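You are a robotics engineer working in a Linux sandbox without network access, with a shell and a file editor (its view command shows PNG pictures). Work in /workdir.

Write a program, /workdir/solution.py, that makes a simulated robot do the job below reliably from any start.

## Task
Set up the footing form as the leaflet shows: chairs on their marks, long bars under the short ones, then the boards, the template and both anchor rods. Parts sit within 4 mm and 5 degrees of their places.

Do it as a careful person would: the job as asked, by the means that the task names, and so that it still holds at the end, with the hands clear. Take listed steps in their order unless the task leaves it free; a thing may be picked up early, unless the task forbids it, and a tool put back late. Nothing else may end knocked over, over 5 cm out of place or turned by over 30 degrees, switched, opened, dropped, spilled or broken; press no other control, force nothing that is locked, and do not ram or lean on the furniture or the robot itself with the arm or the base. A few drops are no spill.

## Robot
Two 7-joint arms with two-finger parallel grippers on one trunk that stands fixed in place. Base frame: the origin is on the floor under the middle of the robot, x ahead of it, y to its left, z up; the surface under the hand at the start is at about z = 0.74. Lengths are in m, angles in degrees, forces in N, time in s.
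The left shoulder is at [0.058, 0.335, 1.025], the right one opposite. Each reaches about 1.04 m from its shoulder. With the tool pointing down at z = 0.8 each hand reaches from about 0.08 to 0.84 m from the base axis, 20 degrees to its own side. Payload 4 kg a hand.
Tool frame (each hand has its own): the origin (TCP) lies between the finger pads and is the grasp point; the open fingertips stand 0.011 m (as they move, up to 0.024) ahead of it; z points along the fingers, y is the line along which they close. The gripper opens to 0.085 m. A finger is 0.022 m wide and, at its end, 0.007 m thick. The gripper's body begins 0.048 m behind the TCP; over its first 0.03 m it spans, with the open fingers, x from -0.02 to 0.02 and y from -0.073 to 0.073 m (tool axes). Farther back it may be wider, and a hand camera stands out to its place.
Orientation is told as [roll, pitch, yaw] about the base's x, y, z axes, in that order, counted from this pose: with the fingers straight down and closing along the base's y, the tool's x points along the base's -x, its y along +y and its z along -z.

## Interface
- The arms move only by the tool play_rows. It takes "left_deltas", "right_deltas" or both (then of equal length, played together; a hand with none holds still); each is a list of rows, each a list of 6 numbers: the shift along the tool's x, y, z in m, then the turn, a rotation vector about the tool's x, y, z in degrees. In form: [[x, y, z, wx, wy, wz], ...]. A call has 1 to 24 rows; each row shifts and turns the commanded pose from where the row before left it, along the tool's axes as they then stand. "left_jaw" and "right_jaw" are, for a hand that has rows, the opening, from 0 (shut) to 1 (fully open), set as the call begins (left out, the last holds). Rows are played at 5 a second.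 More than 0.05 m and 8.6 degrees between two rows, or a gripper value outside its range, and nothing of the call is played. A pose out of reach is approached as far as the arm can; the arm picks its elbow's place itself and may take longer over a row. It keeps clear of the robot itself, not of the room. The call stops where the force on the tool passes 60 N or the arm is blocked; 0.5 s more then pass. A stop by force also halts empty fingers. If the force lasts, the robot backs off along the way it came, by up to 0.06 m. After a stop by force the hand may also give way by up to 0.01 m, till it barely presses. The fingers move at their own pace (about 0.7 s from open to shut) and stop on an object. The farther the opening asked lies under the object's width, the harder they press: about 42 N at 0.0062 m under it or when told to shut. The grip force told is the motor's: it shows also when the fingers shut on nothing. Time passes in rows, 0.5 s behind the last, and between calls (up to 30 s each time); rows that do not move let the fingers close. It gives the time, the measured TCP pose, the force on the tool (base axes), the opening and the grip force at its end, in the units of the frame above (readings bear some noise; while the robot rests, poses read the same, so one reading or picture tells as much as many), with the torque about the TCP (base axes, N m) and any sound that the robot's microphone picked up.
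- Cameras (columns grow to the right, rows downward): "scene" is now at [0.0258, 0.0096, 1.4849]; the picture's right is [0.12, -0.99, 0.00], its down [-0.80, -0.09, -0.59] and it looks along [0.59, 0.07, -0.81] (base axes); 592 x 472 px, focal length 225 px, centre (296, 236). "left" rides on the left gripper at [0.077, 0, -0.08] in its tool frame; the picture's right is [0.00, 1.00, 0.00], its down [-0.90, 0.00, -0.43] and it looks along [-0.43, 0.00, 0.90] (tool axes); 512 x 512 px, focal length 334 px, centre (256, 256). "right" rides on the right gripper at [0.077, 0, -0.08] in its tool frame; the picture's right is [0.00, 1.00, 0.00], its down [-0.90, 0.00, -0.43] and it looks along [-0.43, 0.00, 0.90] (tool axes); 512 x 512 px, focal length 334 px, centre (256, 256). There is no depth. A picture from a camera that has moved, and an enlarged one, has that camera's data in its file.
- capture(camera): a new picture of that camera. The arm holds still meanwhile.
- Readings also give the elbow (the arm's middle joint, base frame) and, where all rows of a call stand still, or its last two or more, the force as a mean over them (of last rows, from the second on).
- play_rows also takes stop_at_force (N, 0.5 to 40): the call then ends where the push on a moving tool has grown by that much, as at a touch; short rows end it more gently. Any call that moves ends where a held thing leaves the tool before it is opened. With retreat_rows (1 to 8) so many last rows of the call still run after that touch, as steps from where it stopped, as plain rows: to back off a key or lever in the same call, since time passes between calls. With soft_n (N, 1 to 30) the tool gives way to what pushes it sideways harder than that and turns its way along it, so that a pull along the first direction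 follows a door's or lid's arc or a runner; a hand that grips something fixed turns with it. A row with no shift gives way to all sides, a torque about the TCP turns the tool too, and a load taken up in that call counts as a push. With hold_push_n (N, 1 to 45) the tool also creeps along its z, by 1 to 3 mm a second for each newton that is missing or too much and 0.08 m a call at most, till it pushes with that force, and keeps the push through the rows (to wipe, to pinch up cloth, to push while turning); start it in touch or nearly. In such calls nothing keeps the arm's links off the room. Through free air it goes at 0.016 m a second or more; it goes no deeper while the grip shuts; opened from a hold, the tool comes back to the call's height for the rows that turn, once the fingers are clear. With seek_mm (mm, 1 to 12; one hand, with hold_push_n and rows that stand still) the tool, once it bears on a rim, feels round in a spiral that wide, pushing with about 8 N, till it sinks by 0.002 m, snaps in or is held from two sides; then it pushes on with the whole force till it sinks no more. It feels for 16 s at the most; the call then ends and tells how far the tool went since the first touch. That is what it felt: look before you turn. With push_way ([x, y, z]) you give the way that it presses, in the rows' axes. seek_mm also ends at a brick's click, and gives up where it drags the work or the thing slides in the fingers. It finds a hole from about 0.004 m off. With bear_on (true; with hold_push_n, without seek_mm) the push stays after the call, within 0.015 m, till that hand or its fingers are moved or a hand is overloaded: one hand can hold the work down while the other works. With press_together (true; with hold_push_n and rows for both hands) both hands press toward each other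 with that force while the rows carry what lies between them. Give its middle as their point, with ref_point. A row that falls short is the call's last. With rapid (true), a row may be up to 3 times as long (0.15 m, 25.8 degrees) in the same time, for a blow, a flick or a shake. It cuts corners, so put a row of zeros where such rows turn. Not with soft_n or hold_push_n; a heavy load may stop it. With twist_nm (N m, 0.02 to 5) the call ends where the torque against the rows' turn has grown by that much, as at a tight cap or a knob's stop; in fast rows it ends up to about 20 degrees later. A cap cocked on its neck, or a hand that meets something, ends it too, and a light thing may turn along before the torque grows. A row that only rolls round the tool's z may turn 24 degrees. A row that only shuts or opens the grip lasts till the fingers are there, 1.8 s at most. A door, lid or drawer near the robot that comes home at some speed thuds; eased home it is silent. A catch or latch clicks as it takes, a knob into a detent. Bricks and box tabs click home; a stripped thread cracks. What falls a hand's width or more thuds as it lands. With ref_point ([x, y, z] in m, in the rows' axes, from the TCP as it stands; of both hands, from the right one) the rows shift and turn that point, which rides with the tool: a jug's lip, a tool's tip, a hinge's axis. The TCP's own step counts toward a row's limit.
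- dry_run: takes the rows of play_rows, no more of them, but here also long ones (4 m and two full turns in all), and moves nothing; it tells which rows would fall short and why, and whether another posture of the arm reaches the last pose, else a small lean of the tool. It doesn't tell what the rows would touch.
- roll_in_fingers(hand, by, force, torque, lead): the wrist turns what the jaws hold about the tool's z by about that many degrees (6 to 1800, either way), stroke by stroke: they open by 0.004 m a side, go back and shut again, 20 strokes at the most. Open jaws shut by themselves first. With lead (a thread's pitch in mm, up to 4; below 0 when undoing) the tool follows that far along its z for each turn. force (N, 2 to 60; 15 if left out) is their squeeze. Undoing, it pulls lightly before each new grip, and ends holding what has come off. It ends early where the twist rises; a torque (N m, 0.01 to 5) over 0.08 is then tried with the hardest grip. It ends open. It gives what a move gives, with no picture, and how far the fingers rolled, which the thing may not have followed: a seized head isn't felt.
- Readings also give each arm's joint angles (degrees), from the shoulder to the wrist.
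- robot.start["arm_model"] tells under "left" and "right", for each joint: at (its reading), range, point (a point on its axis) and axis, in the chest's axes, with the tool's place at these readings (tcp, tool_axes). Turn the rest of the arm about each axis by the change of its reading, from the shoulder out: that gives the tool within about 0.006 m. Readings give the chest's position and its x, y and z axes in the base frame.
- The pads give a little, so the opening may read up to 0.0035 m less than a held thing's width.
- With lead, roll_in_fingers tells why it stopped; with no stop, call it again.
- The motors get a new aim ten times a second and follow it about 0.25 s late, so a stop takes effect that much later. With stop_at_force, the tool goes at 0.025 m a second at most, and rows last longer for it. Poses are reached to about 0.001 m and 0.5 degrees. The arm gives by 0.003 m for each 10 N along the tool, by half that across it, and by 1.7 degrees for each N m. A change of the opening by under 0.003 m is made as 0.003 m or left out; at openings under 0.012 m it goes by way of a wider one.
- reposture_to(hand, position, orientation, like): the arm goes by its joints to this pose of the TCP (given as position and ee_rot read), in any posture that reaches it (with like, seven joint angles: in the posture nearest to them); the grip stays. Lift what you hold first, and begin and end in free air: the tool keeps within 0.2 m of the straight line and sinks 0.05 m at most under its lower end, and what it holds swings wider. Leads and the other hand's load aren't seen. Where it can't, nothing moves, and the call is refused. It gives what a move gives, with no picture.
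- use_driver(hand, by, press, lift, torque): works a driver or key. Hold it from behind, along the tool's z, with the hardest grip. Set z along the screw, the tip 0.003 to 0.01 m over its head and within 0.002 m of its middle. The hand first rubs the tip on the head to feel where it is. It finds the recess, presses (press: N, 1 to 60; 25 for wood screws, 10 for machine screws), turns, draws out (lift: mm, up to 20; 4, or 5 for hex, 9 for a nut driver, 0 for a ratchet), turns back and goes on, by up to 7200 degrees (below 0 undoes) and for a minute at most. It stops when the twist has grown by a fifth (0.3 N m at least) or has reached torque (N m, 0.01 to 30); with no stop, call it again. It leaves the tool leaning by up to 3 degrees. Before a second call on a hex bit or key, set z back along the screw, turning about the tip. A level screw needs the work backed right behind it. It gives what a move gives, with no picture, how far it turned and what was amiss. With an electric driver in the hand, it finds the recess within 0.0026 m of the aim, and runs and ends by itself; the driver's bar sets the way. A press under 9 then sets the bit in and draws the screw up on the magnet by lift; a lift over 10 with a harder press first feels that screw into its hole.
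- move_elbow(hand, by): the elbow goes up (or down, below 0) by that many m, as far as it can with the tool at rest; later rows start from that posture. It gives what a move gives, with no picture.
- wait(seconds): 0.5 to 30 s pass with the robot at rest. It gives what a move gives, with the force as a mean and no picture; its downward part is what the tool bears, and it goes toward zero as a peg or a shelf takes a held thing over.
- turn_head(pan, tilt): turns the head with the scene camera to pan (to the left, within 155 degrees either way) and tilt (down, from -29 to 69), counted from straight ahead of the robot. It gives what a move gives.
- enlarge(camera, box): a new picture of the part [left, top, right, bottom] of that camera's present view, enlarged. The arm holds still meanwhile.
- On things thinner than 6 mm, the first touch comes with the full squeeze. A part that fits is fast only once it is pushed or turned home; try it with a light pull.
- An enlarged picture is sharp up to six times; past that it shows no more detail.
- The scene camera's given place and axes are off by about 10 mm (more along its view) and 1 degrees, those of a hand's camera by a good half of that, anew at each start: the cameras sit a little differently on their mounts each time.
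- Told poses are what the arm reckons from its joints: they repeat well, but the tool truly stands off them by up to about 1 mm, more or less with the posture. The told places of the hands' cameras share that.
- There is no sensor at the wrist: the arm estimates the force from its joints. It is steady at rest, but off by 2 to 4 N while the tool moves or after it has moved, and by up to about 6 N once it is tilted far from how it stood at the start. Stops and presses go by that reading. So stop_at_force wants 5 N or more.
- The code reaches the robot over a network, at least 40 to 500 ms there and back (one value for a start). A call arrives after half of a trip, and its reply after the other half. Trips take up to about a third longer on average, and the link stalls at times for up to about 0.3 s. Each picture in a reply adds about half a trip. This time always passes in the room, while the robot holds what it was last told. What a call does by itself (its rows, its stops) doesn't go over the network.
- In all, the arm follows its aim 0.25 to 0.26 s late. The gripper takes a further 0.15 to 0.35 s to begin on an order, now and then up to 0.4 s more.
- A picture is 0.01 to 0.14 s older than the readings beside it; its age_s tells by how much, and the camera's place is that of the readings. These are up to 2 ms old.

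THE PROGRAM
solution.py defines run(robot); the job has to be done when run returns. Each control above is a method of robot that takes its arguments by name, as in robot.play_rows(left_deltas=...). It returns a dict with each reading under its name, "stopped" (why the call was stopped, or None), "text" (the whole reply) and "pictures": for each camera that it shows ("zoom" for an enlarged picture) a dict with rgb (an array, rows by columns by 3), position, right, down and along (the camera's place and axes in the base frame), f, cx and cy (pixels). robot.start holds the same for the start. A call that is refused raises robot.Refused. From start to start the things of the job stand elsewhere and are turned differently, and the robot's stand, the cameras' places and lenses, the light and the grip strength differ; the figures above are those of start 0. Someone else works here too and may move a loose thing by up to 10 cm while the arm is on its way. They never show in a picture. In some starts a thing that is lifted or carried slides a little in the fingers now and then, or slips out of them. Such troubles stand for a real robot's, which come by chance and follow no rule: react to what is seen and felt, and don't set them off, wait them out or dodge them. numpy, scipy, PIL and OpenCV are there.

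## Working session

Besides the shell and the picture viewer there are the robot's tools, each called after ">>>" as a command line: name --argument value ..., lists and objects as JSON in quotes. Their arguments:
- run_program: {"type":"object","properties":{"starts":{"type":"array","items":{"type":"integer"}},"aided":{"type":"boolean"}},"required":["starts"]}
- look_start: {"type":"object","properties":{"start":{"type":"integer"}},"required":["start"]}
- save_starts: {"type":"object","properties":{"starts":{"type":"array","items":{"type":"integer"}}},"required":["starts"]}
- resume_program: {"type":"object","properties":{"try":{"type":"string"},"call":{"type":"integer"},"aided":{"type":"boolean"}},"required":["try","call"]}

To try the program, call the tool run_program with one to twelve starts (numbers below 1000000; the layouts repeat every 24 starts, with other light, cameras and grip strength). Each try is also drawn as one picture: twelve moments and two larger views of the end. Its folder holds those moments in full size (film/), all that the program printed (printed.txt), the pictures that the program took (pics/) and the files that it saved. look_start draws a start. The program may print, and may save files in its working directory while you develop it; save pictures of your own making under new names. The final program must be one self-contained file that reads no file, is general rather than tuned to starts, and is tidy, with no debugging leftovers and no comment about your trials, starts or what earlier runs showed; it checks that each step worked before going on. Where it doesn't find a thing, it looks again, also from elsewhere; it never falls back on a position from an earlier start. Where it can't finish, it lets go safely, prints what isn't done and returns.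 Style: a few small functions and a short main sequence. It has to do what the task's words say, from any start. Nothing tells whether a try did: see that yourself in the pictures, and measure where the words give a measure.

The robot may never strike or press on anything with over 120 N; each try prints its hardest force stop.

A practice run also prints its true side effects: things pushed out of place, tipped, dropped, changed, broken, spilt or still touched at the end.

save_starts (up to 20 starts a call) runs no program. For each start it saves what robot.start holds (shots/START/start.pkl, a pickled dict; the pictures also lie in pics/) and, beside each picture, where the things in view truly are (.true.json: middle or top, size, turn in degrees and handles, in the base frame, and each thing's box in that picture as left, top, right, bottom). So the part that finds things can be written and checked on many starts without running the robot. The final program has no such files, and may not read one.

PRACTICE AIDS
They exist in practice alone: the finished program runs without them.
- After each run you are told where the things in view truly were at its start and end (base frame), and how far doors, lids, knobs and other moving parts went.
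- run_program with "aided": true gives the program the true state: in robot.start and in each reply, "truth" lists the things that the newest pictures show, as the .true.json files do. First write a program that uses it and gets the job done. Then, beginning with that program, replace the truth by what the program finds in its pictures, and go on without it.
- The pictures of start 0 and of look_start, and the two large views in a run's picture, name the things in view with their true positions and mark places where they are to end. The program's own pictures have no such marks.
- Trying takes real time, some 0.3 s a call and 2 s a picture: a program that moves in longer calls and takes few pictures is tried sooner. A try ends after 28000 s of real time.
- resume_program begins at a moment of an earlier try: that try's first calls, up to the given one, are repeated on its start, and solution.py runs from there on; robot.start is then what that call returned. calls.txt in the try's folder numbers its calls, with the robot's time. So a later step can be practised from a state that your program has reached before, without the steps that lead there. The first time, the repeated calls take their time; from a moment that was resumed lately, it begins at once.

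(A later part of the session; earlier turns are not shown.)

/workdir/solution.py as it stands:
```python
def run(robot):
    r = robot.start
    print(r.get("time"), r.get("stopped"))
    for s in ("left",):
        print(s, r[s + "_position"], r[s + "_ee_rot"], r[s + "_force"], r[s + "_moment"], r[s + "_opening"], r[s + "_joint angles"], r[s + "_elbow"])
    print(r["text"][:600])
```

>>> resume_program --try "033_start190" --call 363 --aided true

```text
start 190: the program ran to its end; ended at 506 s after 0 calls; force stops 0; side effects: form board1 is still touched; picture: runs/038_start190/film.png
truly, at the start (base frame, m): casting board middle [0.648, 0.046, 0.753], turned 0.0 degrees; bar chair middle [0.593, -0.458, 0.77], turned -70.0 degrees; bar chair middle [0.801, -0.215, 0.77], turned 73.0 degrees; bar chair middle [0.513, -0.431, 0.77], turned -50.0 degrees; bar chair middle [0.844, -0.435, 0.77], turned -53.0 degrees; long rebar middle [0.58, -0.173, 0.759], turned -3.0 degrees; long rebar middle [0.576, -0.257, 0.759], turned -3.0 degrees; short rebar middle [0.438, -0.168, 0.746], turned 89.0 degrees; short rebar middle [0.574, -0.299, 0.759], turned -3.0 degrees; short form board middle [0.606, 0.272, 0.792], turned -3.0 degrees; short form board middle [0.652, 0.326, 0.792], turned 1.0 degrees; long form board middle [0.651, 0.376, 0.784], turned -2.0 degrees; long form board middle [0.643, 0.434, 0.784], turned -5.0 degrees; anchor template middle [0.625, 0.595, 0.749], turned -171.0 degrees; anchor rod middle [0.703, -0.433, 0.753], turned -2.0 degrees; anchor rod middle [0.778, -0.286, 0.753], turned 5.0 degrees
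truly, at the end (base frame, m): casting board middle [0.648, 0.046, 0.753], turned 0.0 degrees; bar chair middle [0.723, -0.004, 0.782], turned -90.0 degrees; bar chair middle [0.724, 0.096, 0.782], turned 89.0 degrees; bar chair middle [0.574, 0.096, 0.782], turned 0.0 degrees; bar chair middle [0.573, -0.004, 0.782], turned -90.0 degrees; long rebar middle [0.648, -0.003, 0.788], turned 0.0 degrees; long rebar middle [0.65, 0.096, 0.788], turned 0.0 degrees; short rebar middle [0.723, 0.045, 0.801], turned 90.0 degrees; short rebar middle [0.574, 0.047, 0.801], turned 90.0 degrees; short form board middle [0.785, 0.048, 0.805], turned -90.0 degrees; short form board middle [0.652, 0.326, 0.792], turned 1.0 degrees; long form board middle [0.651, 0.376, 0.784], turned -2.0 degrees; long form board middle [0.643, 0.434, 0.784], turned -5.0 degrees; anchor rod middle [0.703, -0.433, 0.753], turned -2.0 degrees; anchor rod middle [0.621, -0.46, 0.753], turned -21.0 degrees; footing leaflet middle [0.998, -0.046, 0.873], turned -83.0 degrees
505.6 None
left [0.7845, 0.0819, 0.8453] [-0.7, 36.9, 89.5] [-1.8, -0.5, 6.2] [0.31, -0.04, 0.37] 0.0187 [0.0, 82.0, -56.4, 14.8, 19.4, 82.0, 80.7] [0.4758, 0.3382, 1.089]
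time: 505.6
left_position: [0.7845, 0.0819, 0.8453]
left_ee_rot: [-0.7, 36.9, 89.5]
left_force: [-1.8, -0.5, 6.2]
left_moment: [0.31, -0.04, 0.37]
left_opening: 0.0187
left_grip_force: 29.9
left_joint angles: [0.0, 82.0, -56.4, 14.8, 19.4, 82.0, 80.7]
left_elbow: [0.4758, 0.3382, 1.089]
right_position: [0.4506, -0.5993, 1.0378]
right_ee_rot: [-0.1, 0.1, 151.6]
right_force: [-1.9, 0.3, 3.6]
right_moment: [-0.16, -0.24, 0.09]
right_opening: 0.0853
right_grip_force: 0.1
right_joint angles: [-3.8, 28.2, 50.8, 79.8, -21.8, 81.9, 25.7]
right_elbow: [0.2622, -0.351, 1.3931]
left joints allow a turn a
```

```bash
cd /workdir && cp sol_027.py solution.py && cmp solution.py sol_027.py && wc -l solution.py; cat dev/ends.py; head -c 600 dev/ends028.txt
```

```text
2320 solution.py
# usage: ends.py file ; a line: start | board x y yaw | chairs | long bars | short bars | short boards | long boards | template | rods  (mm, x y yaw)
import sys,numpy as np
P={'chair':([(x,y) for x in(-75,75) for y in(-50,50)],0,90),'long bar':([(0,-50),(0,50)],0,180),'short bar':([(-75,0),(75,0)],90,180),
'short board':([(-136.5,0),(136.5,0)],90,180),'long board':([(0,-111.1),(0,111.1)],0,180),'template':([(0,0)],0,180),'rod':([(-35,0),(35,0)],None,0)}
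for l in open(sys.argv[1]):
    s,b,*G=l.split('|'); bx,by,a=map(float,b.split()); c,n=np.cos(np.radians(a)),np.sin(np.radians(a)); E=[]; cnt=0
    for (k,(ps,turn,per)),g in zip(P.items(),G):
        v=np.array(g.split(),float).reshape(-1,2 if turn is None else 3); used=set()
        for r in v:
            d=[np.hypot(bx+c*x-n*y-r[0],by+n*x+c*y-r[1]) for x,y in ps]; used.add(int(np.argmin(d)))
            E.append((min(d),0 if turn is None else abs((r[2]-a-turn+per/2)%per-per/2),k))
        cnt+=len(used)
    w=max(E); print(s,f'{cnt}/15 places; worst {w[0]:.1f} mm ({w[2]}), worst turn {max(e[1] for e in E):.0f} deg')
180|621 110 -89|670 186 0 572 35 0 571 185 90 671 36 -180|571 111 90 671 111 90|622 185 1 623 36 1|620 246 1 623 -27 1|733 111 -89 510 109 -89|622 110 91|622 144 623 75
181|627 42 -89|676 117 91 677 -32 90 577 -34 -179 577 117 0|576 42 90 676 43 91|628 -33 -179 626 117 0|628 -95 1 625 178 1|516 40 -89 737 43 -90|627 42 -89|627 7 627 78
182|695 -23 180|771 -72 90 621 28 -91 770 27 0 619 -72 89|695 -72 0 696 28 -1|770 -23 90 620 -23 89|831 -24 89 558 -23 -91|696 87 0 693 -135 0|694 -23 0|659 -23 729 -23
183|667 104 -86|623 26 4 612 176 94 711 183 -86 722 33 94|718 109 -86 617 101 -86|673 29 4 66
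```

>>> run_program --starts '[194,200,202,206,212,214,218,230,236,238,262,286]'

```text
start 194: the program ran to its end; ended at 777 s after 603 calls; force stops 0; side effects: none; picture: runs/039_start194/film.png
truly, at the start (base frame, m): casting board middle [0.66, -0.032, 0.753], turned 2.0 degrees; bar chair middle [0.65, -0.476, 0.77], turned 173.0 degrees; bar chair middle [0.596, -0.59, 0.77], turned -134.0 degrees; bar chair middle [0.581, -0.517, 0.77], turned 90.0 degrees; bar chair middle [0.854, -0.469, 0.77], turned 103.0 degrees; long rebar middle [0.574, -0.269, 0.759], turned -10.0 degrees; long rebar middle [0.559, -0.351, 0.759], turned -10.0 degrees; short rebar middle [0.566, -0.31, 0.759], turned -10.0 degrees; short rebar middle [0.551, -0.393, 0.759], turned -10.0 degrees; short form board middle [0.699, 0.164, 0.792], turned 0.0 degrees; short form board middle [0.681, 0.23, 0.792], turned -1.0 degrees; long form board middle [0.694, 0.282, 0.784], turned 1.0 degrees; long form board middle [0.64, 0.324, 0.784], turned 0.0 degrees; anchor template middle [0.695, 0.429, 0.749], turned 21.0 degrees; anchor rod middle [0.882, -0.391, 0.753], turned 157.0 degrees; bar rest middle [0.563, -0.33, 0.751], turned -100.0 degrees
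truly, at the end (base frame, m): casting board middle [0.66, -0.032, 0.753], turned 2.0 degrees; bar chair middle [0.737, -0.079, 0.782], turned -178.0 degrees; bar chair middle [0.732, 0.021, 0.782], turned -87.0 degrees; bar chair middle [0.587, -0.084, 0.782], turned 92.0 degrees; bar chair middle [0.584, 0.015, 0.782], turned 92.0 degrees; long rebar middle [0.66, 0.019, 0.788], turned 2.0 degrees; long rebar middle [0.662, -0.082, 0.788], turned 2.0 degrees; short rebar middle [0.734, -0.028, 0.801], turned 93.0 degrees; short rebar middle [0.586, -0.035, 0.801], turned 92.0 degrees; short form board middle [0.797, -0.027, 0.804], turned -87.0 degrees; short form board middle [0.524, -0.037, 0.804], turned -87.0 degrees; long form board middle [0.655, 0.079, 0.796], turned 2.0 degrees; long form board middle [0.666, -0.143, 0.796], turned 2.0 degrees; anchor template middle [0.66, -0.032, 0.85], turned 2.0 degrees; anchor rod middle [0.694, -0.03, 0.837], turned 57.0 degrees; anchor rod middle [0.624, -0.033, 0.837], turned -150.0 degrees
The form is set up.

start 200: the program ran to its end; ended at 900 s after 661 calls; force stops 0; side effects: none; picture: runs/039_start200/film.png
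truly, at the start (base frame, m): casting board middle [0.676, 0.105, 0.753], turned -86.0 degrees; bar chair middle [0.511, -0.377, 0.77], turned -18.0 degrees; bar chair middle [0.711, -0.304, 0.77], turned -164.0 degrees; bar chair middle [0.688, -0.412, 0.77], turned -3.0 degrees; bar chair middle [0.869, -0.191, 0.77], turned -88.0 degrees; long rebar middle [0.596, -0.137, 0.759], turned -5.0 degrees; long rebar middle [0.588, -0.221, 0.759], turned -5.0 degrees; short rebar middle [0.592, -0.179, 0.759], turned -5.0 degrees; short rebar middle [0.584, -0.263, 0.759], turned -5.0 degrees; short form board middle [0.616, 0.34, 0.792], turned -1.0 degrees; short form board middle [0.64, 0.38, 0.792], turned 0.0 degrees; long form board middle [0.664, 0.431, 0.784], turned -4.0 degrees; long form board middle [0.64, 0.48, 0.784], turned 0.0 degrees; anchor template middle [0.695, 0.572, 0.749], turned -175.0 degrees; anchor rod middle [0.828, -0.279, 0.753], turned 117.0 degrees; anchor rod middle [0.603, -0.414, 0.753], turned 56.0 degrees
truly, at the end (base frame, m): casting board middle [0.676, 0.105, 0.753], turned -86.0 degrees; bar chair middle [0.631, 0.027, 0.782], turned 3.0 degrees; bar chair middle [0.73, 0.034, 0.782], turned -177.0 degrees; bar chair middle [0.72, 0.182, 0.782], turned 4.0 degrees; bar chair middle [0.622, 0.177, 0.782], turned -87.0 degrees; long rebar middle [0.627, 0.102, 0.788], turned -87.0 degrees; long rebar middle [0.725, 0.109, 0.788], turned -86.0 degrees; short rebar middle [0.681, 0.03, 0.801], turned 4.0 degrees; short rebar middle [0.673, 0.18, 0.801], turned 3.0 degrees; short form board middle [0.685, -0.032, 0.804], turned 4.0 degrees; short form board middle [0.668, 0.241, 0.804], turned 4.0 degrees; long form board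 middle [0.566, 0.097, 0.796], turned -86.0 degrees; long form board middle [0.787, 0.112, 0.796], turned -86.0 degrees; anchor template middle [0.676, 0.105, 0.85], turned 94.0 degrees; anchor rod middle [0.673, 0.14, 0.837], turned 87.0 degrees; anchor rod middle [0.678, 0.07, 0.837], turned 4.0 degrees
Looking again: the long bar is not where it should be
The form is set up.

start 202: the program ran to its end; ended at 1016 s after 633 calls; force stops 0; side effects: none; picture: runs/039_start202/film.png
truly, at the start (base frame, m): casting board middle [0.682, -0.003, 0.753], turned -89.0 degrees; bar chair middle [0.707, -0.57, 0.77], turned 159.0 degrees; bar chair middle [0.602, -0.455, 0.77], turned -118.0 degrees; bar chair middle [0.699, -0.472, 0.77], turned -115.0 degrees; bar chair middle [0.772, -0.492, 0.77], turned -54.0 degrees; long rebar middle [0.603, -0.253, 0.759], turned -1.0 degrees; long rebar middle [0.601, -0.337, 0.759], turned -1.0 degrees; short rebar middle [0.602, -0.295, 0.759], turned -1.0 degrees; short rebar middle [0.865, -0.45, 0.746], turned 57.0 degrees; short form board middle [0.699, 0.237, 0.792], turned -2.0 degrees; short form board middle [0.69, 0.28, 0.792], turned 0.0 degrees; long form board middle [0.708, 0.324, 0.784], turned 0.0 degrees; long form board middle [0.692, 0.376, 0.784], turned 2.0 degrees; anchor template middle [0.704, 0.457, 0.749], turned 5.0 degrees; anchor rod middle [0.768, -0.407, 0.753], turned 64.0 degrees; anchor rod middle [0.88, -0.131, 0.753], turned -7.0 degrees
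truly, at the end (base frame, m): casting board middle [0.682, -0.003, 0.753], turned -89.0 degrees; bar chair middle [0.732, -0.077, 0.782], turned -180.0 degrees; bar chair middle [0.633, -0.078, 0.782], turned -90.0 degrees; bar chair middle [0.73, 0.073, 0.782], turned -89.0 degrees; bar chair middle [0.631, 0.073, 0.782], turned 1.0 degrees; long rebar middle [0.632, -0.003, 0.788], turned 91.0 degrees; long rebar middle [0.731, -0.002, 0.788], turned 91.0 degrees; short rebar middle [0.683, -0.078, 0.801], turned 1.0 degrees; short rebar middle [0.682, 0.073, 0.801], turned 0.0 degrees; short form board middle [0.68, 0.133, 0.804], turned 1.0 degrees; short form board middle [0.684, -0.14, 0.804], turned 1.0 degrees; long form board middle [0.792, -0.001, 0.796], turned -89.0 degrees; long form board middle [0.571, -0.005, 0.796], turned -89.0 degrees; anchor template middle [0.682, -0.004, 0.85], turned -89.0 degrees; anchor rod middle [0.682, 0.031, 0.837], turned 155.0 degrees; anchor rod middle [0.682, -0.039, 0.837], turned 29.0 degrees
The form is set up.

start 206: the program ran to its end; ended at 784 s after 597 calls; force stops 0; side effects: none; picture: runs/039_start206/film.png
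truly, at the start (base frame, m): casting board middle [0.695, -0.023, 0.753], turned 180.0 degrees; bar chair middle [0.715, -0.548, 0.77], turned 102.0 degrees; bar chair middle [0.65, -0.479, 0.77], turned -97.0 degrees; bar chair middle [0.832, -0.463, 0.77], turned 1.0 degrees; bar chair middle [0.666, -0.612, 0.77], turned 98.0 degrees; long rebar middle [0.603, -0.271, 0.759], turned 8.0 degrees; long rebar middle [0.615, -0.354, 0.759], turned 8.0 degrees; short rebar middle [0.609, -0.312, 0.759], turned 8.0 degrees; short rebar middle [0.542, -0.539, 0.746], turned -45.0 degrees; short form board middle [0.733, 0.168, 0.792], turned 1.0 degrees; short form board middle [0.713, 0.234, 0.792], turned 3.0 degrees; long form board middle [0.68, 0.28, 0.784], turned 0.0 degrees; long form board middle [0.714, 0.328, 0.784], turned -3.0 degrees; anchor template middle [0.71, 0.424, 0.749], turned 11.0 degrees; anchor rod middle [0.74, -0.4, 0.753], turned -178.0 degrees; anchor rod middle [0.888, -0.348, 0.753], turned 146.0 degrees
truly, at the end (base frame, m): casting board middle [0.695, -0.023, 0.753], turned 180.0 degrees; bar chair middle [0.769, -0.073, 0.782], turned 90.0 degrees; bar chair middle [0.62, 0.027, 0.782], turned -90.0 degrees; bar chair middle [0.771, 0.027, 0.782], turned -1.0 degrees; bar chair middle [0.619, -0.072, 0.782], turned 90.0 degrees; long rebar middle [0.695, -0.072, 0.788], turned 0.0 degrees; long rebar middle [0.694, 0.027, 0.788], turned 0.0 degrees; short rebar middle [0.769, -0.024, 0.801], turned 89.0 degrees; short rebar middle [0.619, -0.023, 0.801], turned 90.0 degrees; short form board middle [0.832, -0.024, 0.804], turned 90.0 degrees; short form board middle [0.558, -0.022, 0.804], turned -90.0 degrees; long form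 board middle [0.696, 0.088, 0.797], turned 0.0 degrees; long form board middle [0.695, -0.134, 0.796], turned 0.0 degrees; anchor template middle [0.695, -0.022, 0.85], turned 0.0 degrees; anchor rod middle [0.659, -0.022, 0.837], turned 40.0 degrees; anchor rod middle [0.73, -0.022, 0.837], turned 162.0 degrees
The form is set up.

start 212: the program ran to its end; ended at 1183 s after 703 calls; force stops 0; side effects: none; picture: runs/039_start212/film.png
truly, at the start (base frame, m): casting board middle [0.654, -0.011, 0.753], turned 5.0 degrees; bar chair middle [0.603, -0.508, 0.77], turned -141.0 degrees; bar chair middle [0.793, -0.553, 0.77], turned -104.0 degrees; bar chair middle [0.584, -0.44, 0.77], turned -11.0 degrees; bar chair middle [0.513, -0.47, 0.77], turned -164.0 degrees; long rebar middle [0.575, -0.241, 0.759], turned 7.0 degrees; long rebar middle [0.586, -0.325, 0.759], turned 7.0 degrees; short rebar middle [0.862, -0.427, 0.746], turned 120.0 degrees; short rebar middle [0.591, -0.366, 0.759], turned 7.0 degrees; short form board middle [0.665, 0.201, 0.792], turned -1.0 degrees; short form board middle [0.614, 0.286, 0.792], turned 3.0 degrees; long form board middle [0.661, 0.342, 0.784], turned 1.0 degrees; long form board middle [0.629, 0.38, 0.784], turned 0.0 degrees; anchor template middle [0.636, 0.503, 0.749], turned 154.0 degrees; anchor rod middle [0.911, -0.227, 0.753], turned 40.0 degrees; anchor rod middle [0.667, -0.496, 0.753], turned -147.0 degrees
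truly, at the end (base frame, m): casting board middle [0.654, -0.011, 0.753], turned 5.0 degrees; bar chair middle [0.583, -0.066, 0.782], turned -85.0 degrees; bar chair middle [0.725, 0.046, 0.782], turned -85.0 degrees; bar chair middle [0.733, -0.053, 0.782], turned 5.0 degrees; bar chair middle [0.575, 0.033, 0.782], turned -175.0 degrees; long rebar middle [0.65, 0.04, 0.788], turned 5.0 degrees; long rebar middle [0.659, -0.06, 0.788], turned 5.0 degrees; short rebar middle [0.579, -0.017, 0.801], turned -85.0 degrees; short rebar middle [0.729, -0.005, 0.801], turned 95.0 degrees; short form board middle [0.79, 0.001, 0.804], turned -85.0 degrees; short form board middle [0.518, -0.023, 0.804], turned -85.0 degrees; long form board middle [0.664, -0.122, 0.796], turned 5.0 degrees; long form board middle [0.643, 0.1, 0.796], turned 5.0 degrees; anchor template middle [0.654, -0.01, 0.85], turned -175.0 degrees; anchor rod middle [0.619, -0.013, 0.837], turned -155.0 degrees; anchor rod middle [0.69, -0.007, 0.837], turned 150.0 degrees
Looking again: the chair is not where it should be
Looking again: the short bar is not where it should be
The form is set up.

start 214: the program ran to its end; ended at 920 s after 639 calls; force stops 0; side effects: none; picture: runs/039_start214/film.png
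truly, at the start (base frame, m): casting board middle [0.648, 0.046, 0.753], turned 0.0 degrees; bar chair middle [0.593, -0.458, 0.77], turned -70.0 degrees; bar chair middle [0.801, -0.215, 0.77], turned 73.0 degrees; bar chair middle [0.513, -0.431, 0.77], turned -50.0 degrees; bar chair middle [0.844, -0.435, 0.77], turned -53.0 degrees; long rebar middle [0.58, -0.173, 0.759], turned -3.0 degrees; long rebar middle [0.576, -0.257, 0.759], turned -3.0 degrees; short rebar middle [0.438, -0.168, 0.746], turned 89.0 degrees; short rebar middle [0.574, -0.299, 0.759], turned -3.0 degrees; short form board middle [0.606, 0.272, 0.792], turned -3.0 degrees; short form board middle [0.652, 0.326, 0.792], turned 1.0 degrees; long form board middle [0.651, 0.376, 0.784], turned -2.0 degrees; long form board middle [0.643, 0.434, 0.784], turned -5.0 degrees; anchor template middle [0.625, 0.595, 0.749], turned -171.0 degrees; anchor rod middle [0.703, -0.433, 0.753], turned -2.0 degrees; anchor rod middle [0.778, -0.286, 0.753], turned 5.0 degrees
truly, at the end (base frame, m): casting board middle [0.648, 0.046, 0.753], turned 0.0 degrees; bar chair middle [0.723, -0.004, 0.782], turned -90.0 degrees; bar chair middle [0.724, 0.096, 0.782], turned 90.0 degrees; bar chair middle [0.573, 0.096, 0.782], turned 0.0 degrees; bar chair middle [0.573, -0.004, 0.782], turned -90.0 degrees; long rebar middle [0.648, -0.005, 0.788], turned 0.0 degrees; long rebar middle [0.649, 0.095, 0.788], turned 0.0 degrees; short rebar middle [0.723, 0.046, 0.801], turned 90.0 degrees; short rebar middle [0.574, 0.046, 0.801], turned 90.0 degrees; short form board middle [0.511, 0.046, 0.805], turned -90.0 degrees; short form board middle [0.784, 0.047, 0.804], turned -90.0 degrees; long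 form board middle [0.648, 0.157, 0.797], turned 0.0 degrees; long form board middle [0.647, -0.064, 0.797], turned 0.0 degrees; anchor template middle [0.648, 0.047, 0.851], turned -180.0 degrees; anchor rod middle [0.613, 0.047, 0.838], turned -161.0 degrees; anchor rod middle [0.684, 0.047, 0.838], turned -163.0 degrees
Looking again: the short bar is not where it should be
The form is set up.

start 218: the program ran to its end; ended at 1142 s after 671 calls; force stops 0; side effects: none; picture: runs/039_start218/film.png
truly, at the start (base frame, m): casting board middle [0.66, -0.032, 0.753], turned 2.0 degrees; bar chair middle [0.65, -0.476, 0.77], turned 173.0 degrees; bar chair middle [0.596, -0.59, 0.77], turned -134.0 degrees; bar chair middle [0.581, -0.517, 0.77], turned 90.0 degrees; bar chair middle [0.854, -0.469, 0.77], turned 103.0 degrees; long rebar middle [0.574, -0.269, 0.759], turned -10.0 degrees; long rebar middle [0.559, -0.351, 0.759], turned -10.0 degrees; short rebar middle [0.566, -0.31, 0.759], turned -10.0 degrees; short rebar middle [0.551, -0.393, 0.759], turned -10.0 degrees; short form board middle [0.699, 0.164, 0.792], turned 0.0 degrees; short form board middle [0.681, 0.23, 0.792], turned -1.0 degrees; long form board middle [0.694, 0.282, 0.784], turned 1.0 degrees; long form board middle [0.64, 0.324, 0.784], turned 0.0 degrees; anchor template middle [0.695, 0.429, 0.749], turned 21.0 degrees; anchor rod middle [0.882, -0.391, 0.753], turned 157.0 degrees; bar rest middle [0.563, -0.33, 0.751], turned -100.0 degrees
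truly, at the end (base frame, m): casting board middle [0.66, -0.032, 0.753], turned 2.0 degrees; bar chair middle [0.736, -0.078, 0.782], turned -178.0 degrees; bar chair middle [0.733, 0.02, 0.782], turned -88.0 degrees; bar chair middle [0.586, -0.084, 0.782], turned 92.0 degrees; bar chair middle [0.583, 0.015, 0.782], turned 92.0 degrees; long rebar middle [0.659, 0.018, 0.788], turned 2.0 degrees; long rebar middle [0.664, -0.082, 0.788], turned 2.0 degrees; short rebar middle [0.734, -0.028, 0.801], turned 92.0 degrees; short rebar middle [0.585, -0.035, 0.801], turned 92.0 degrees; short form board middle [0.796, -0.026, 0.804], turned -87.0 degrees; short form board middle [0.523, -0.038, 0.804], turned -88.0 degrees; long form board middle [0.655, 0.079, 0.796], turned 2.0 degrees; long form board middle [0.664, -0.143, 0.796], turned 3.0 degrees; anchor template middle [0.66, -0.032, 0.85], turned 2.0 degrees; anchor rod middle [0.695, -0.031, 0.837], turned 78.0 degrees; anchor rod middle [0.625, -0.033, 0.837], turned -161.0 degrees
Looking again: the short bar is not where it should be
The form is set up.

start 230: the program ran to its end; ended at 995 s after 650 calls; force stops 0; side effects: none; picture: runs/039_start230/film.png
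truly, at the start (base frame, m): casting board middle [0.695, -0.023, 0.753], turned 180.0 degrees; bar chair middle [0.715, -0.548, 0.77], turned 102.0 degrees; bar chair middle [0.65, -0.479, 0.77], turned -97.0 degrees; bar chair middle [0.666, -0.612, 0.77], turned 98.0 degrees; long rebar middle [0.603, -0.271, 0.759], turned 8.0 degrees; long rebar middle [0.615, -0.354, 0.759], turned 8.0 degrees; short rebar middle [0.609, -0.312, 0.759], turned 8.0 degrees; short rebar middle [0.542, -0.539, 0.746], turned -45.0 degrees; short form board middle [0.733, 0.168, 0.792], turned 1.0 degrees; short form board middle [0.713, 0.234, 0.792], turned 3.0 degrees; long form board middle [0.68, 0.28, 0.784], turned 0.0 degrees; long form board middle [0.714, 0.328, 0.784], turned -3.0 degrees; anchor template middle [0.71, 0.424, 0.749], turned 11.0 degrees; anchor rod middle [0.74, -0.4, 0.753], turned -178.0 degrees; anchor rod middle [0.888, -0.348, 0.753], turned 146.0 degrees; bar rest middle [0.612, -0.333, 0.751], turned -82.0 degrees
truly, at the end (base frame, m): casting board middle [0.695, -0.023, 0.753], turned 180.0 degrees; bar chair middle [0.769, -0.073, 0.782], turned 90.0 degrees; bar chair middle [0.62, 0.027, 0.782], turned -90.0 degrees; bar chair middle [0.77, 0.026, 0.782], turned 0.0 degrees; bar chair middle [0.621, -0.073, 0.782], turned 90.0 degrees; long rebar middle [0.696, -0.072, 0.788], turned 0.0 degrees; long rebar middle [0.697, 0.026, 0.788], turned 0.0 degrees; short rebar middle [0.769, -0.023, 0.801], turned 89.0 degrees; short rebar middle [0.62, -0.023, 0.801], turned 90.0 degrees; short form board middle [0.83, -0.023, 0.804], turned 90.0 degrees; short form board middle [0.558, -0.023, 0.804], turned -90.0 degrees; long form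 board middle [0.695, 0.088, 0.796], turned 0.0 degrees; long form board middle [0.694, -0.133, 0.797], turned 0.0 degrees; anchor template middle [0.694, -0.022, 0.85], turned 0.0 degrees; anchor rod middle [0.659, -0.021, 0.837], turned 40.0 degrees; anchor rod middle [0.729, -0.021, 0.837], turned 161.0 degrees
Looking again: the left arm did not get there
The form is set up.

start 236: the program ran to its end; ended at 807 s after 578 calls; force stops 0; side effects: none; picture: runs/039_start236/film.png
truly, at the start (base frame, m): casting board middle [0.654, -0.011, 0.753], turned 5.0 degrees; bar chair middle [0.603, -0.508, 0.77], turned -141.0 degrees; bar chair middle [0.793, -0.553, 0.77], turned -104.0 degrees; bar chair middle [0.584, -0.44, 0.77], turned -11.0 degrees; bar chair middle [0.513, -0.47, 0.77], turned -164.0 degrees; long rebar middle [0.575, -0.241, 0.759], turned 7.0 degrees; long rebar middle [0.586, -0.325, 0.759], turned 7.0 degrees; short rebar middle [0.862, -0.427, 0.746], turned 120.0 degrees; short rebar middle [0.591, -0.366, 0.759], turned 7.0 degrees; short form board middle [0.665, 0.201, 0.792], turned -1.0 degrees; short form board middle [0.614, 0.286, 0.792], turned 3.0 degrees; long form board middle [0.661, 0.342, 0.784], turned 1.0 degrees; long form board middle [0.629, 0.38, 0.784], turned 0.0 degrees; anchor template middle [0.636, 0.503, 0.749], turned 154.0 degrees; anchor rod middle [0.911, -0.227, 0.753], turned 40.0 degrees; anchor rod middle [0.667, -0.496, 0.753], turned -147.0 degrees
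truly, at the end (base frame, m): casting board middle [0.654, -0.011, 0.753], turned 5.0 degrees; bar chair middle [0.584, -0.067, 0.782], turned -85.0 degrees; bar chair middle [0.725, 0.045, 0.782], turned -85.0 degrees; bar chair middle [0.732, -0.054, 0.782], turned 5.0 degrees; bar chair middle [0.575, 0.033, 0.782], turned -175.0 degrees; long rebar middle [0.65, 0.039, 0.788], turned 5.0 degrees; long rebar middle [0.66, -0.061, 0.788], turned 5.0 degrees; short rebar middle [0.579, -0.018, 0.801], turned -85.0 degrees; short rebar middle [0.729, -0.005, 0.801], turned 94.0 degrees; short form board middle [0.79, 0.0, 0.804], turned -85.0 degrees; short form board middle [0.518, -0.023, 0.804], turned -85.0 degrees; long form board middle [0.645, 0.1, 0.796], turned 5.0 degrees; long form board middle [0.663, -0.122, 0.796], turned 5.0 degrees; anchor template middle [0.654, -0.011, 0.85], turned -175.0 degrees; anchor rod middle [0.62, -0.015, 0.837], turned -151.0 degrees; anchor rod middle [0.689, -0.007, 0.837], turned 149.0 degrees
The form is set up.

start 238: the program ran to its end; ended at 991 s after 719 calls; force stops 0; side effects: none; picture: runs/039_start238/film.png
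truly, at the start (base frame, m): casting board middle [0.648, 0.046, 0.753], turned 0.0 degrees; bar chair middle [0.593, -0.458, 0.77], turned -70.0 degrees; bar chair middle [0.801, -0.215, 0.77], turned 73.0 degrees; bar chair middle [0.513, -0.431, 0.77], turned -50.0 degrees; bar chair middle [0.844, -0.435, 0.77], turned -53.0 degrees; long rebar middle [0.58, -0.173, 0.759], turned -3.0 degrees; long rebar middle [0.576, -0.257, 0.759], turned -3.0 degrees; short rebar middle [0.438, -0.168, 0.746], turned 89.0 degrees; short rebar middle [0.574, -0.299, 0.759], turned -3.0 degrees; short form board middle [0.606, 0.272, 0.792], turned -3.0 degrees; short form board middle [0.652, 0.326, 0.792], turned 1.0 degrees; long form board middle [0.651, 0.376, 0.784], turned -2.0 degrees; long form board middle [0.643, 0.434, 0.784], turned -5.0 degrees; anchor template middle [0.625, 0.595, 0.749], turned -171.0 degrees; anchor rod middle [0.703, -0.433, 0.753], turned -2.0 degrees; anchor rod middle [0.778, -0.286, 0.753], turned 5.0 degrees
truly, at the end (base frame, m): casting board middle [0.648, 0.046, 0.753], turned 0.0 degrees; bar chair middle [0.722, 0.096, 0.782], turned -90.0 degrees; bar chair middle [0.723, -0.005, 0.782], turned 90.0 degrees; bar chair middle [0.573, -0.003, 0.782], turned -1.0 degrees; bar chair middle [0.574, 0.095, 0.782], turned 0.0 degrees; long rebar middle [0.649, 0.096, 0.788], turned 0.0 degrees; long rebar middle [0.649, -0.004, 0.788], turned -1.0 degrees; short rebar middle [0.722, 0.044, 0.801], turned 90.0 degrees; short rebar middle [0.574, 0.047, 0.801], turned 89.0 degrees; short form board middle [0.512, 0.047, 0.804], turned -90.0 degrees; short form board middle [0.785, 0.046, 0.804], turned -90.0 degrees; long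 form board middle [0.648, -0.065, 0.796], turned 0.0 degrees; long form board middle [0.649, 0.157, 0.796], turned 0.0 degrees; anchor template middle [0.649, 0.046, 0.85], turned 180.0 degrees; anchor rod middle [0.614, 0.046, 0.837], turned -161.0 degrees; anchor rod middle [0.685, 0.046, 0.837], turned -155.0 degrees
Looking again: the chair is not where it should be
Looking again: the fingers did not close on the rod
The form is set up.

start 262: the program ran to its end; ended at 1010 s after 637 calls; force stops 0; side effects: none; picture: runs/039_start262/film.png
truly, at the start (base frame, m): casting board middle [0.648, 0.046, 0.753], turned 0.0 degrees; bar chair middle [0.593, -0.458, 0.77], turned -70.0 degrees; bar chair middle [0.801, -0.215, 0.77], turned 73.0 degrees; bar chair middle [0.513, -0.431, 0.77], turned -50.0 degrees; bar chair middle [0.844, -0.435, 0.77], turned -53.0 degrees; long rebar middle [0.58, -0.173, 0.759], turned -3.0 degrees; long rebar middle [0.576, -0.257, 0.759], turned -3.0 degrees; short rebar middle [0.438, -0.168, 0.746], turned 89.0 degrees; short rebar middle [0.574, -0.299, 0.759], turned -3.0 degrees; short form board middle [0.606, 0.272, 0.792], turned -3.0 degrees; short form board middle [0.652, 0.326, 0.792], turned 1.0 degrees; long form board middle [0.651, 0.376, 0.784], turned -2.0 degrees; long form board middle [0.643, 0.434, 0.784], turned -5.0 degrees; anchor template middle [0.625, 0.595, 0.749], turned -171.0 degrees; anchor rod middle [0.703, -0.433, 0.753], turned -2.0 degrees; anchor rod middle [0.778, -0.286, 0.753], turned 5.0 degrees
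truly, at the end (base frame, m): casting board middle [0.648, 0.046, 0.753], turned 0.0 degrees; bar chair middle [0.724, 0.095, 0.782], turned -90.0 degrees; bar chair middle [0.724, -0.005, 0.782], turned 90.0 degrees; bar chair middle [0.573, -0.004, 0.782], turned 0.0 degrees; bar chair middle [0.575, 0.095, 0.782], turned 1.0 degrees; long rebar middle [0.649, 0.095, 0.788], turned 0.0 degrees; long rebar middle [0.648, -0.005, 0.788], turned 0.0 degrees; short rebar middle [0.725, 0.045, 0.801], turned 90.0 degrees; short rebar middle [0.574, 0.046, 0.801], turned 89.0 degrees; short form board middle [0.511, 0.045, 0.804], turned -90.0 degrees; short form board middle [0.784, 0.045, 0.804], turned -90.0 degrees; long form board middle [0.647, -0.066, 0.796], turned 0.0 degrees; long form board middle [0.648, 0.156, 0.796], turned 0.0 degrees; anchor template middle [0.648, 0.046, 0.85], turned 180.0 degrees; anchor rod middle [0.614, 0.046, 0.837], turned -162.0 degrees; anchor rod middle [0.684, 0.046, 0.837], turned -163.0 degrees
Looking again: the chair is not where it should be
The form is set up.

start 286: the program ran to its end; ended at 1150 s after 739 calls; force stops 0; side effects: none; picture: runs/039_start286/film.png
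truly, at the start (base frame, m): casting board middle [0.648, 0.046, 0.753], turned 0.0 degrees; bar chair middle [0.593, -0.458, 0.77], turned -70.0 degrees; bar chair middle [0.801, -0.215, 0.77], turned 73.0 degrees; bar chair middle [0.513, -0.431, 0.77], turned -50.0 degrees; bar chair middle [0.844, -0.435, 0.77], turned -53.0 degrees; long rebar middle [0.58, -0.173, 0.759], turned -3.0 degrees; long rebar middle [0.576, -0.257, 0.759], turned -3.0 degrees; short rebar middle [0.438, -0.168, 0.746], turned 89.0 degrees; short rebar middle [0.574, -0.299, 0.759], turned -3.0 degrees; short form board middle [0.606, 0.272, 0.792], turned -3.0 degrees; short form board middle [0.652, 0.326, 0.792], turned 1.0 degrees; long form board middle [0.651, 0.376, 0.784], turned -2.0 degrees; long form board middle [0.643, 0.434, 0.784], turned -5.0 degrees; anchor template middle [0.625, 0.595, 0.749], turned -171.0 degrees; anchor rod middle [0.703, -0.433, 0.753], turned -2.0 degrees; anchor rod middle [0.778, -0.286, 0.753], turned 5.0 degrees
truly, at the end (base frame, m): casting board middle [0.648, 0.046, 0.753], turned 0.0 degrees; bar chair middle [0.723, 0.096, 0.782], turned -90.0 degrees; bar chair middle [0.723, -0.005, 0.782], turned 90.0 degrees; bar chair middle [0.573, -0.003, 0.782], turned 0.0 degrees; bar chair middle [0.574, 0.097, 0.782], turned -91.0 degrees; long rebar middle [0.649, 0.097, 0.788], turned 0.0 degrees; long rebar middle [0.649, -0.004, 0.788], turned -1.0 degrees; short rebar middle [0.723, 0.046, 0.801], turned 89.0 degrees; short rebar middle [0.574, 0.046, 0.801], turned 89.0 degrees; short form board middle [0.511, 0.046, 0.804], turned -90.0 degrees; short form board middle [0.784, 0.045, 0.804], turned -90.0 degrees; long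 form board middle [0.648, -0.065, 0.796], turned 0.0 degrees; long form board middle [0.648, 0.157, 0.796], turned 0.0 degrees; anchor template middle [0.648, 0.045, 0.85], turned 180.0 degrees; anchor rod middle [0.613, 0.046, 0.837], turned -161.0 degrees; anchor rod middle [0.683, 0.045, 0.837], turned -157.0 degrees
Looking again: the rod did not come up
Looking again: not all parts are to be seen
The form is set up.
```

```bash
cd /workdir && cat > dev/ends039.txt <<'EOF'
194|660 -32 2|737 -79 -178 732 21 -87 587 -84 92 584 15 92|660 19 2 662 -82 2|734 -28 93 586 -35 92|797 -27 -87 524 -37 -87|655 79 2 666 -143 2|660 -32 2|694 -30 624 -33
200|676 105 -86|631 27 3 730 34 -177 720 182 4 622 177 -87|627 102 -87 725 109 -86|681 30 4 673 180 3|685 -32 4 668 241 4|566 97 -86 787 112 -86|676 105 94|673 140 678 70
202|682 -3 -89|732 -77 -180 633 -78 -90 730 73 -89 631 73 1|632 -3 91 731 -2 91|683 -78 1 682 73 0|680 133 1 684 -140 1|792 -1 -89 571 -5 -89|682 -4 -89|682 31 682 -39
206|695 -23 180|769 -73 90 620 27 -90 771 27 -1 619 -72 90|695 -72 0 694 27 0|769 -24 89 619 -23 90|832 -24 90 558 -22 -90|696 88 0 695 -134 0|695 -22 0|659 -22 730 -22
212|654 -11 5|583 -66 -85 725 46 -85 733 -53 5 575 33 -175|650 40 5 659 -60 5|579 -17 -85 729 -5 95|790 1 -85 518 -23 -85|664 -122 5 643 100 5|654 -10 -175|619 -13 690 -7
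214|648 46 0|723 -4 -90 724 96 90 573 96 0 573 -4 -90|648 -5 0 649 95 0|723 46 90 574 46 90|511 46 -90 784 47 -90|648 157 0 647 -64 0|648 47 -180|613 47 684 47
218|660 -32 2|736 -78 -178 733 20 -88 586 -84 92 583 15 92|659 18 2 664 -82 2|734 -28 92 585 -35 92|796 -26 -87 523 -38 -88|655 79 2 664 -143 3|660 -32 2|695 -31 625 -33
230|695 -23 180|769 -73 90 620 27 -90 770 26 0 621 -73 90|696 -72 0 697 26 0|769 -23 89 620 -23 90|830 -23 90 558 -23 -90|695 88 0 694 -133 0|694 -22 0|659 -21 729 -21
236|654 -11 5|584 -67 -85 725 45 -85 732 -54 5 575 33 -175|650 39 5 660 -61 5|579 -18 -85 729 -5 94|790 0 -85 518 -23 -85|645 100 5 663 -122 5|654 -11 -175|620 -15 689 -7
238|648 46 0|722 96 -90 723 -5 90 573 -3 -1 574 95 0|649 96 0 649 -4 -1|722 44 90 574 47 89|512 47 -90 785 46 -90|648 -65 0 649 157 0|649 46 180|614 46 685 46
262|648 46 0|724 95 -90 724 -5 90 573 -4 0 575 95 1|649 95 0 648 -5 0|725 45 90 574 46 89|511 45 -90 784 45 -90|647 -66 0 648 156 0|648 46 180|614 46 684 46
286|648 46 0|723 96 -90 723 -5 90 573 -3 0 574 97 -91|649 97 0 649 -4 -1|723 46 89 574 46 89|511 46 -90 784 45 -90|648 -65 0 648 157 0|648 45 180|613 46 683 45
EOF
python3 dev/ends.py dev/ends039.txt; echo; python3 dev/ends.py dev/ends027.txt | sort -k5 -n | tail -2; python3 dev/ends.py dev/ends028.txt | sort -k5 -n | tail -2
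echo; echo "tries with setbacks:" $(grep -l "Looking again" runs/027_*/printed.txt runs/028_*/printed.txt runs/039_*/printed.txt | wc -l); cat runs/027_*/printed.txt runs/028_*/printed.txt runs/039_*/printed.txt | sed 's/The form is set up\./&\n/' | grep . | sort | uniq -c | sort -rn
cmp solution.py sol_027.py && cmp solution.py runs/039_start286/solution.py && echo "final file = tested file"; grep -n "open(\|pickle\|truth" solution.py | head
```

```text
194 15/15 places; worst 2.1 mm (long board), worst turn 1 deg
200 15/15 places; worst 2.2 mm (short bar), worst turn 1 deg
202 15/15 places; worst 1.9 mm (chair), worst turn 1 deg
206 15/15 places; worst 1.4 mm (rod), worst turn 1 deg
212 15/15 places; worst 1.5 mm (chair), worst turn 0 deg
214 15/15 places; worst 1.5 mm (long board), worst turn 0 deg
218 15/15 places; worst 2.3 mm (long bar), worst turn 1 deg
230 15/15 places; worst 2.2 mm (rod), worst turn 1 deg
236 15/15 places; worst 1.7 mm (long bar), worst turn 1 deg
238 15/15 places; worst 2.2 mm (short bar), worst turn 1 deg
262 15/15 places; worst 2.2 mm (chair), worst turn 1 deg
286 15/15 places; worst 1.4 mm (chair), worst turn 1 deg

176 15/15 places; worst 2.4 mm (rod), worst turn 1 deg
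177 15/15 places; worst 2.6 mm (rod), worst turn 1 deg
187 15/15 places; worst 2.7 mm (chair), worst turn 1 deg
183 15/15 places; worst 2.8 mm (rod), worst turn 0 deg

tries with setbacks: 22
     36 The form is set up.
      6 Looking again: the left arm did not get there
      5 Looking again: the short bar is not where it should be
      5 Looking again: the right arm did not get there
      5 Looking again: the chair is not where it should be
      3 Looking again: the long bar is not where it should be
      2 Looking again: the template is not where it should be
      2 Looking again: the rod did not come up
      1 The right hand is not parked: it found no way there; nothing moved
      1 Looking again: there is no way to move the rod
      1 Looking again: the short board did not come up
      1 Looking again: the long board did not come up
      1 Looking again: the long bar did not come up
      1 Looking again: the fingers did not close on the short bar
      1 Looking again: the fingers did not close on the rod
      1 Looking again: the chair sits so in the fingers that its place is out of reach
      1 Looking again: the chair seems to have been pushed from its place
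      1 Looking again: the chair does not show in the fingers
      1 Looking again: not all parts are to be seen
final file = tested file
```

View /workdir/runs/039_start286/film.png

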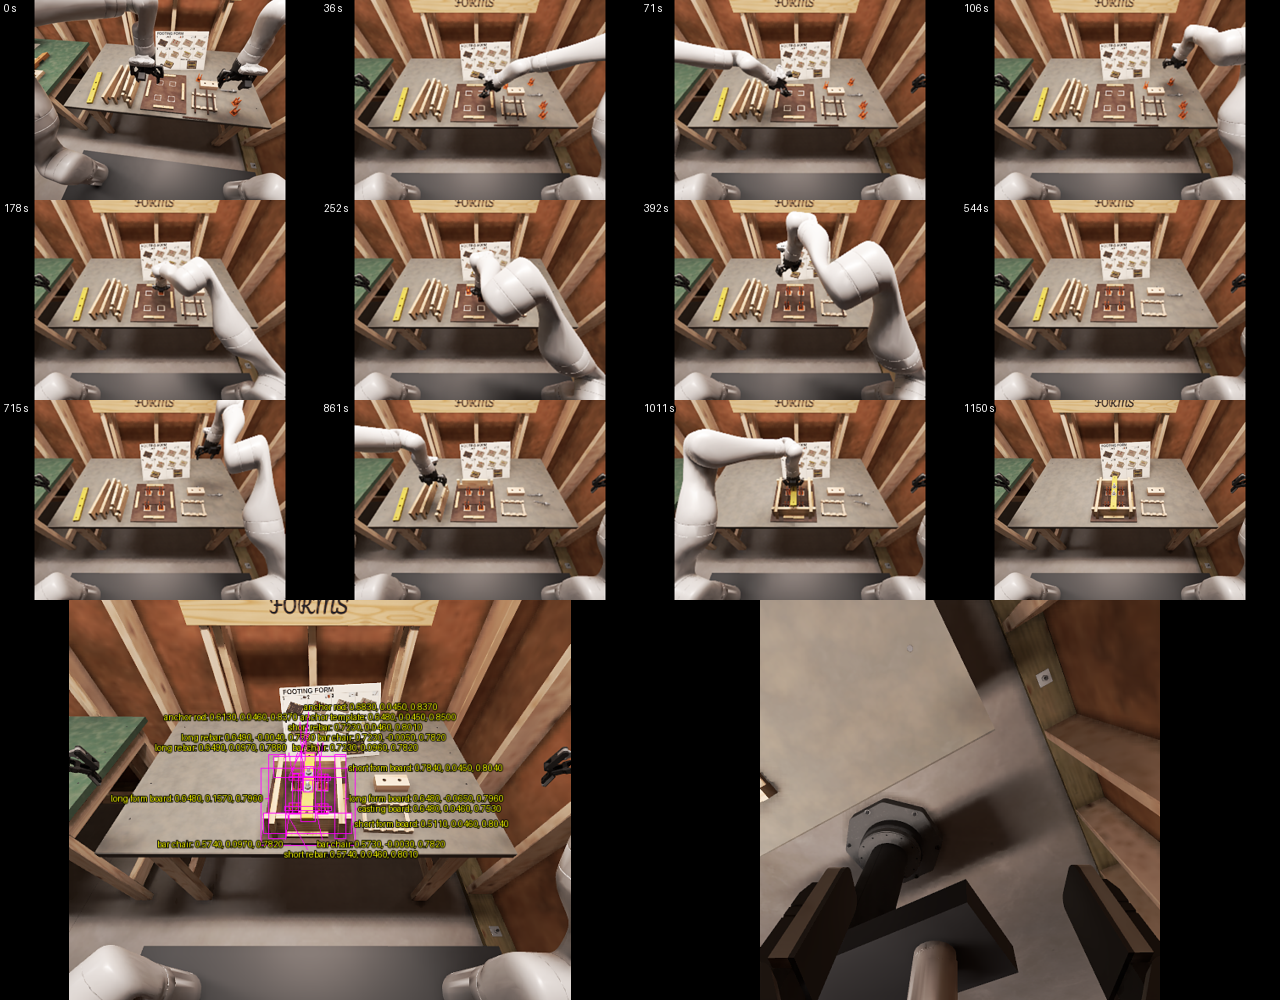

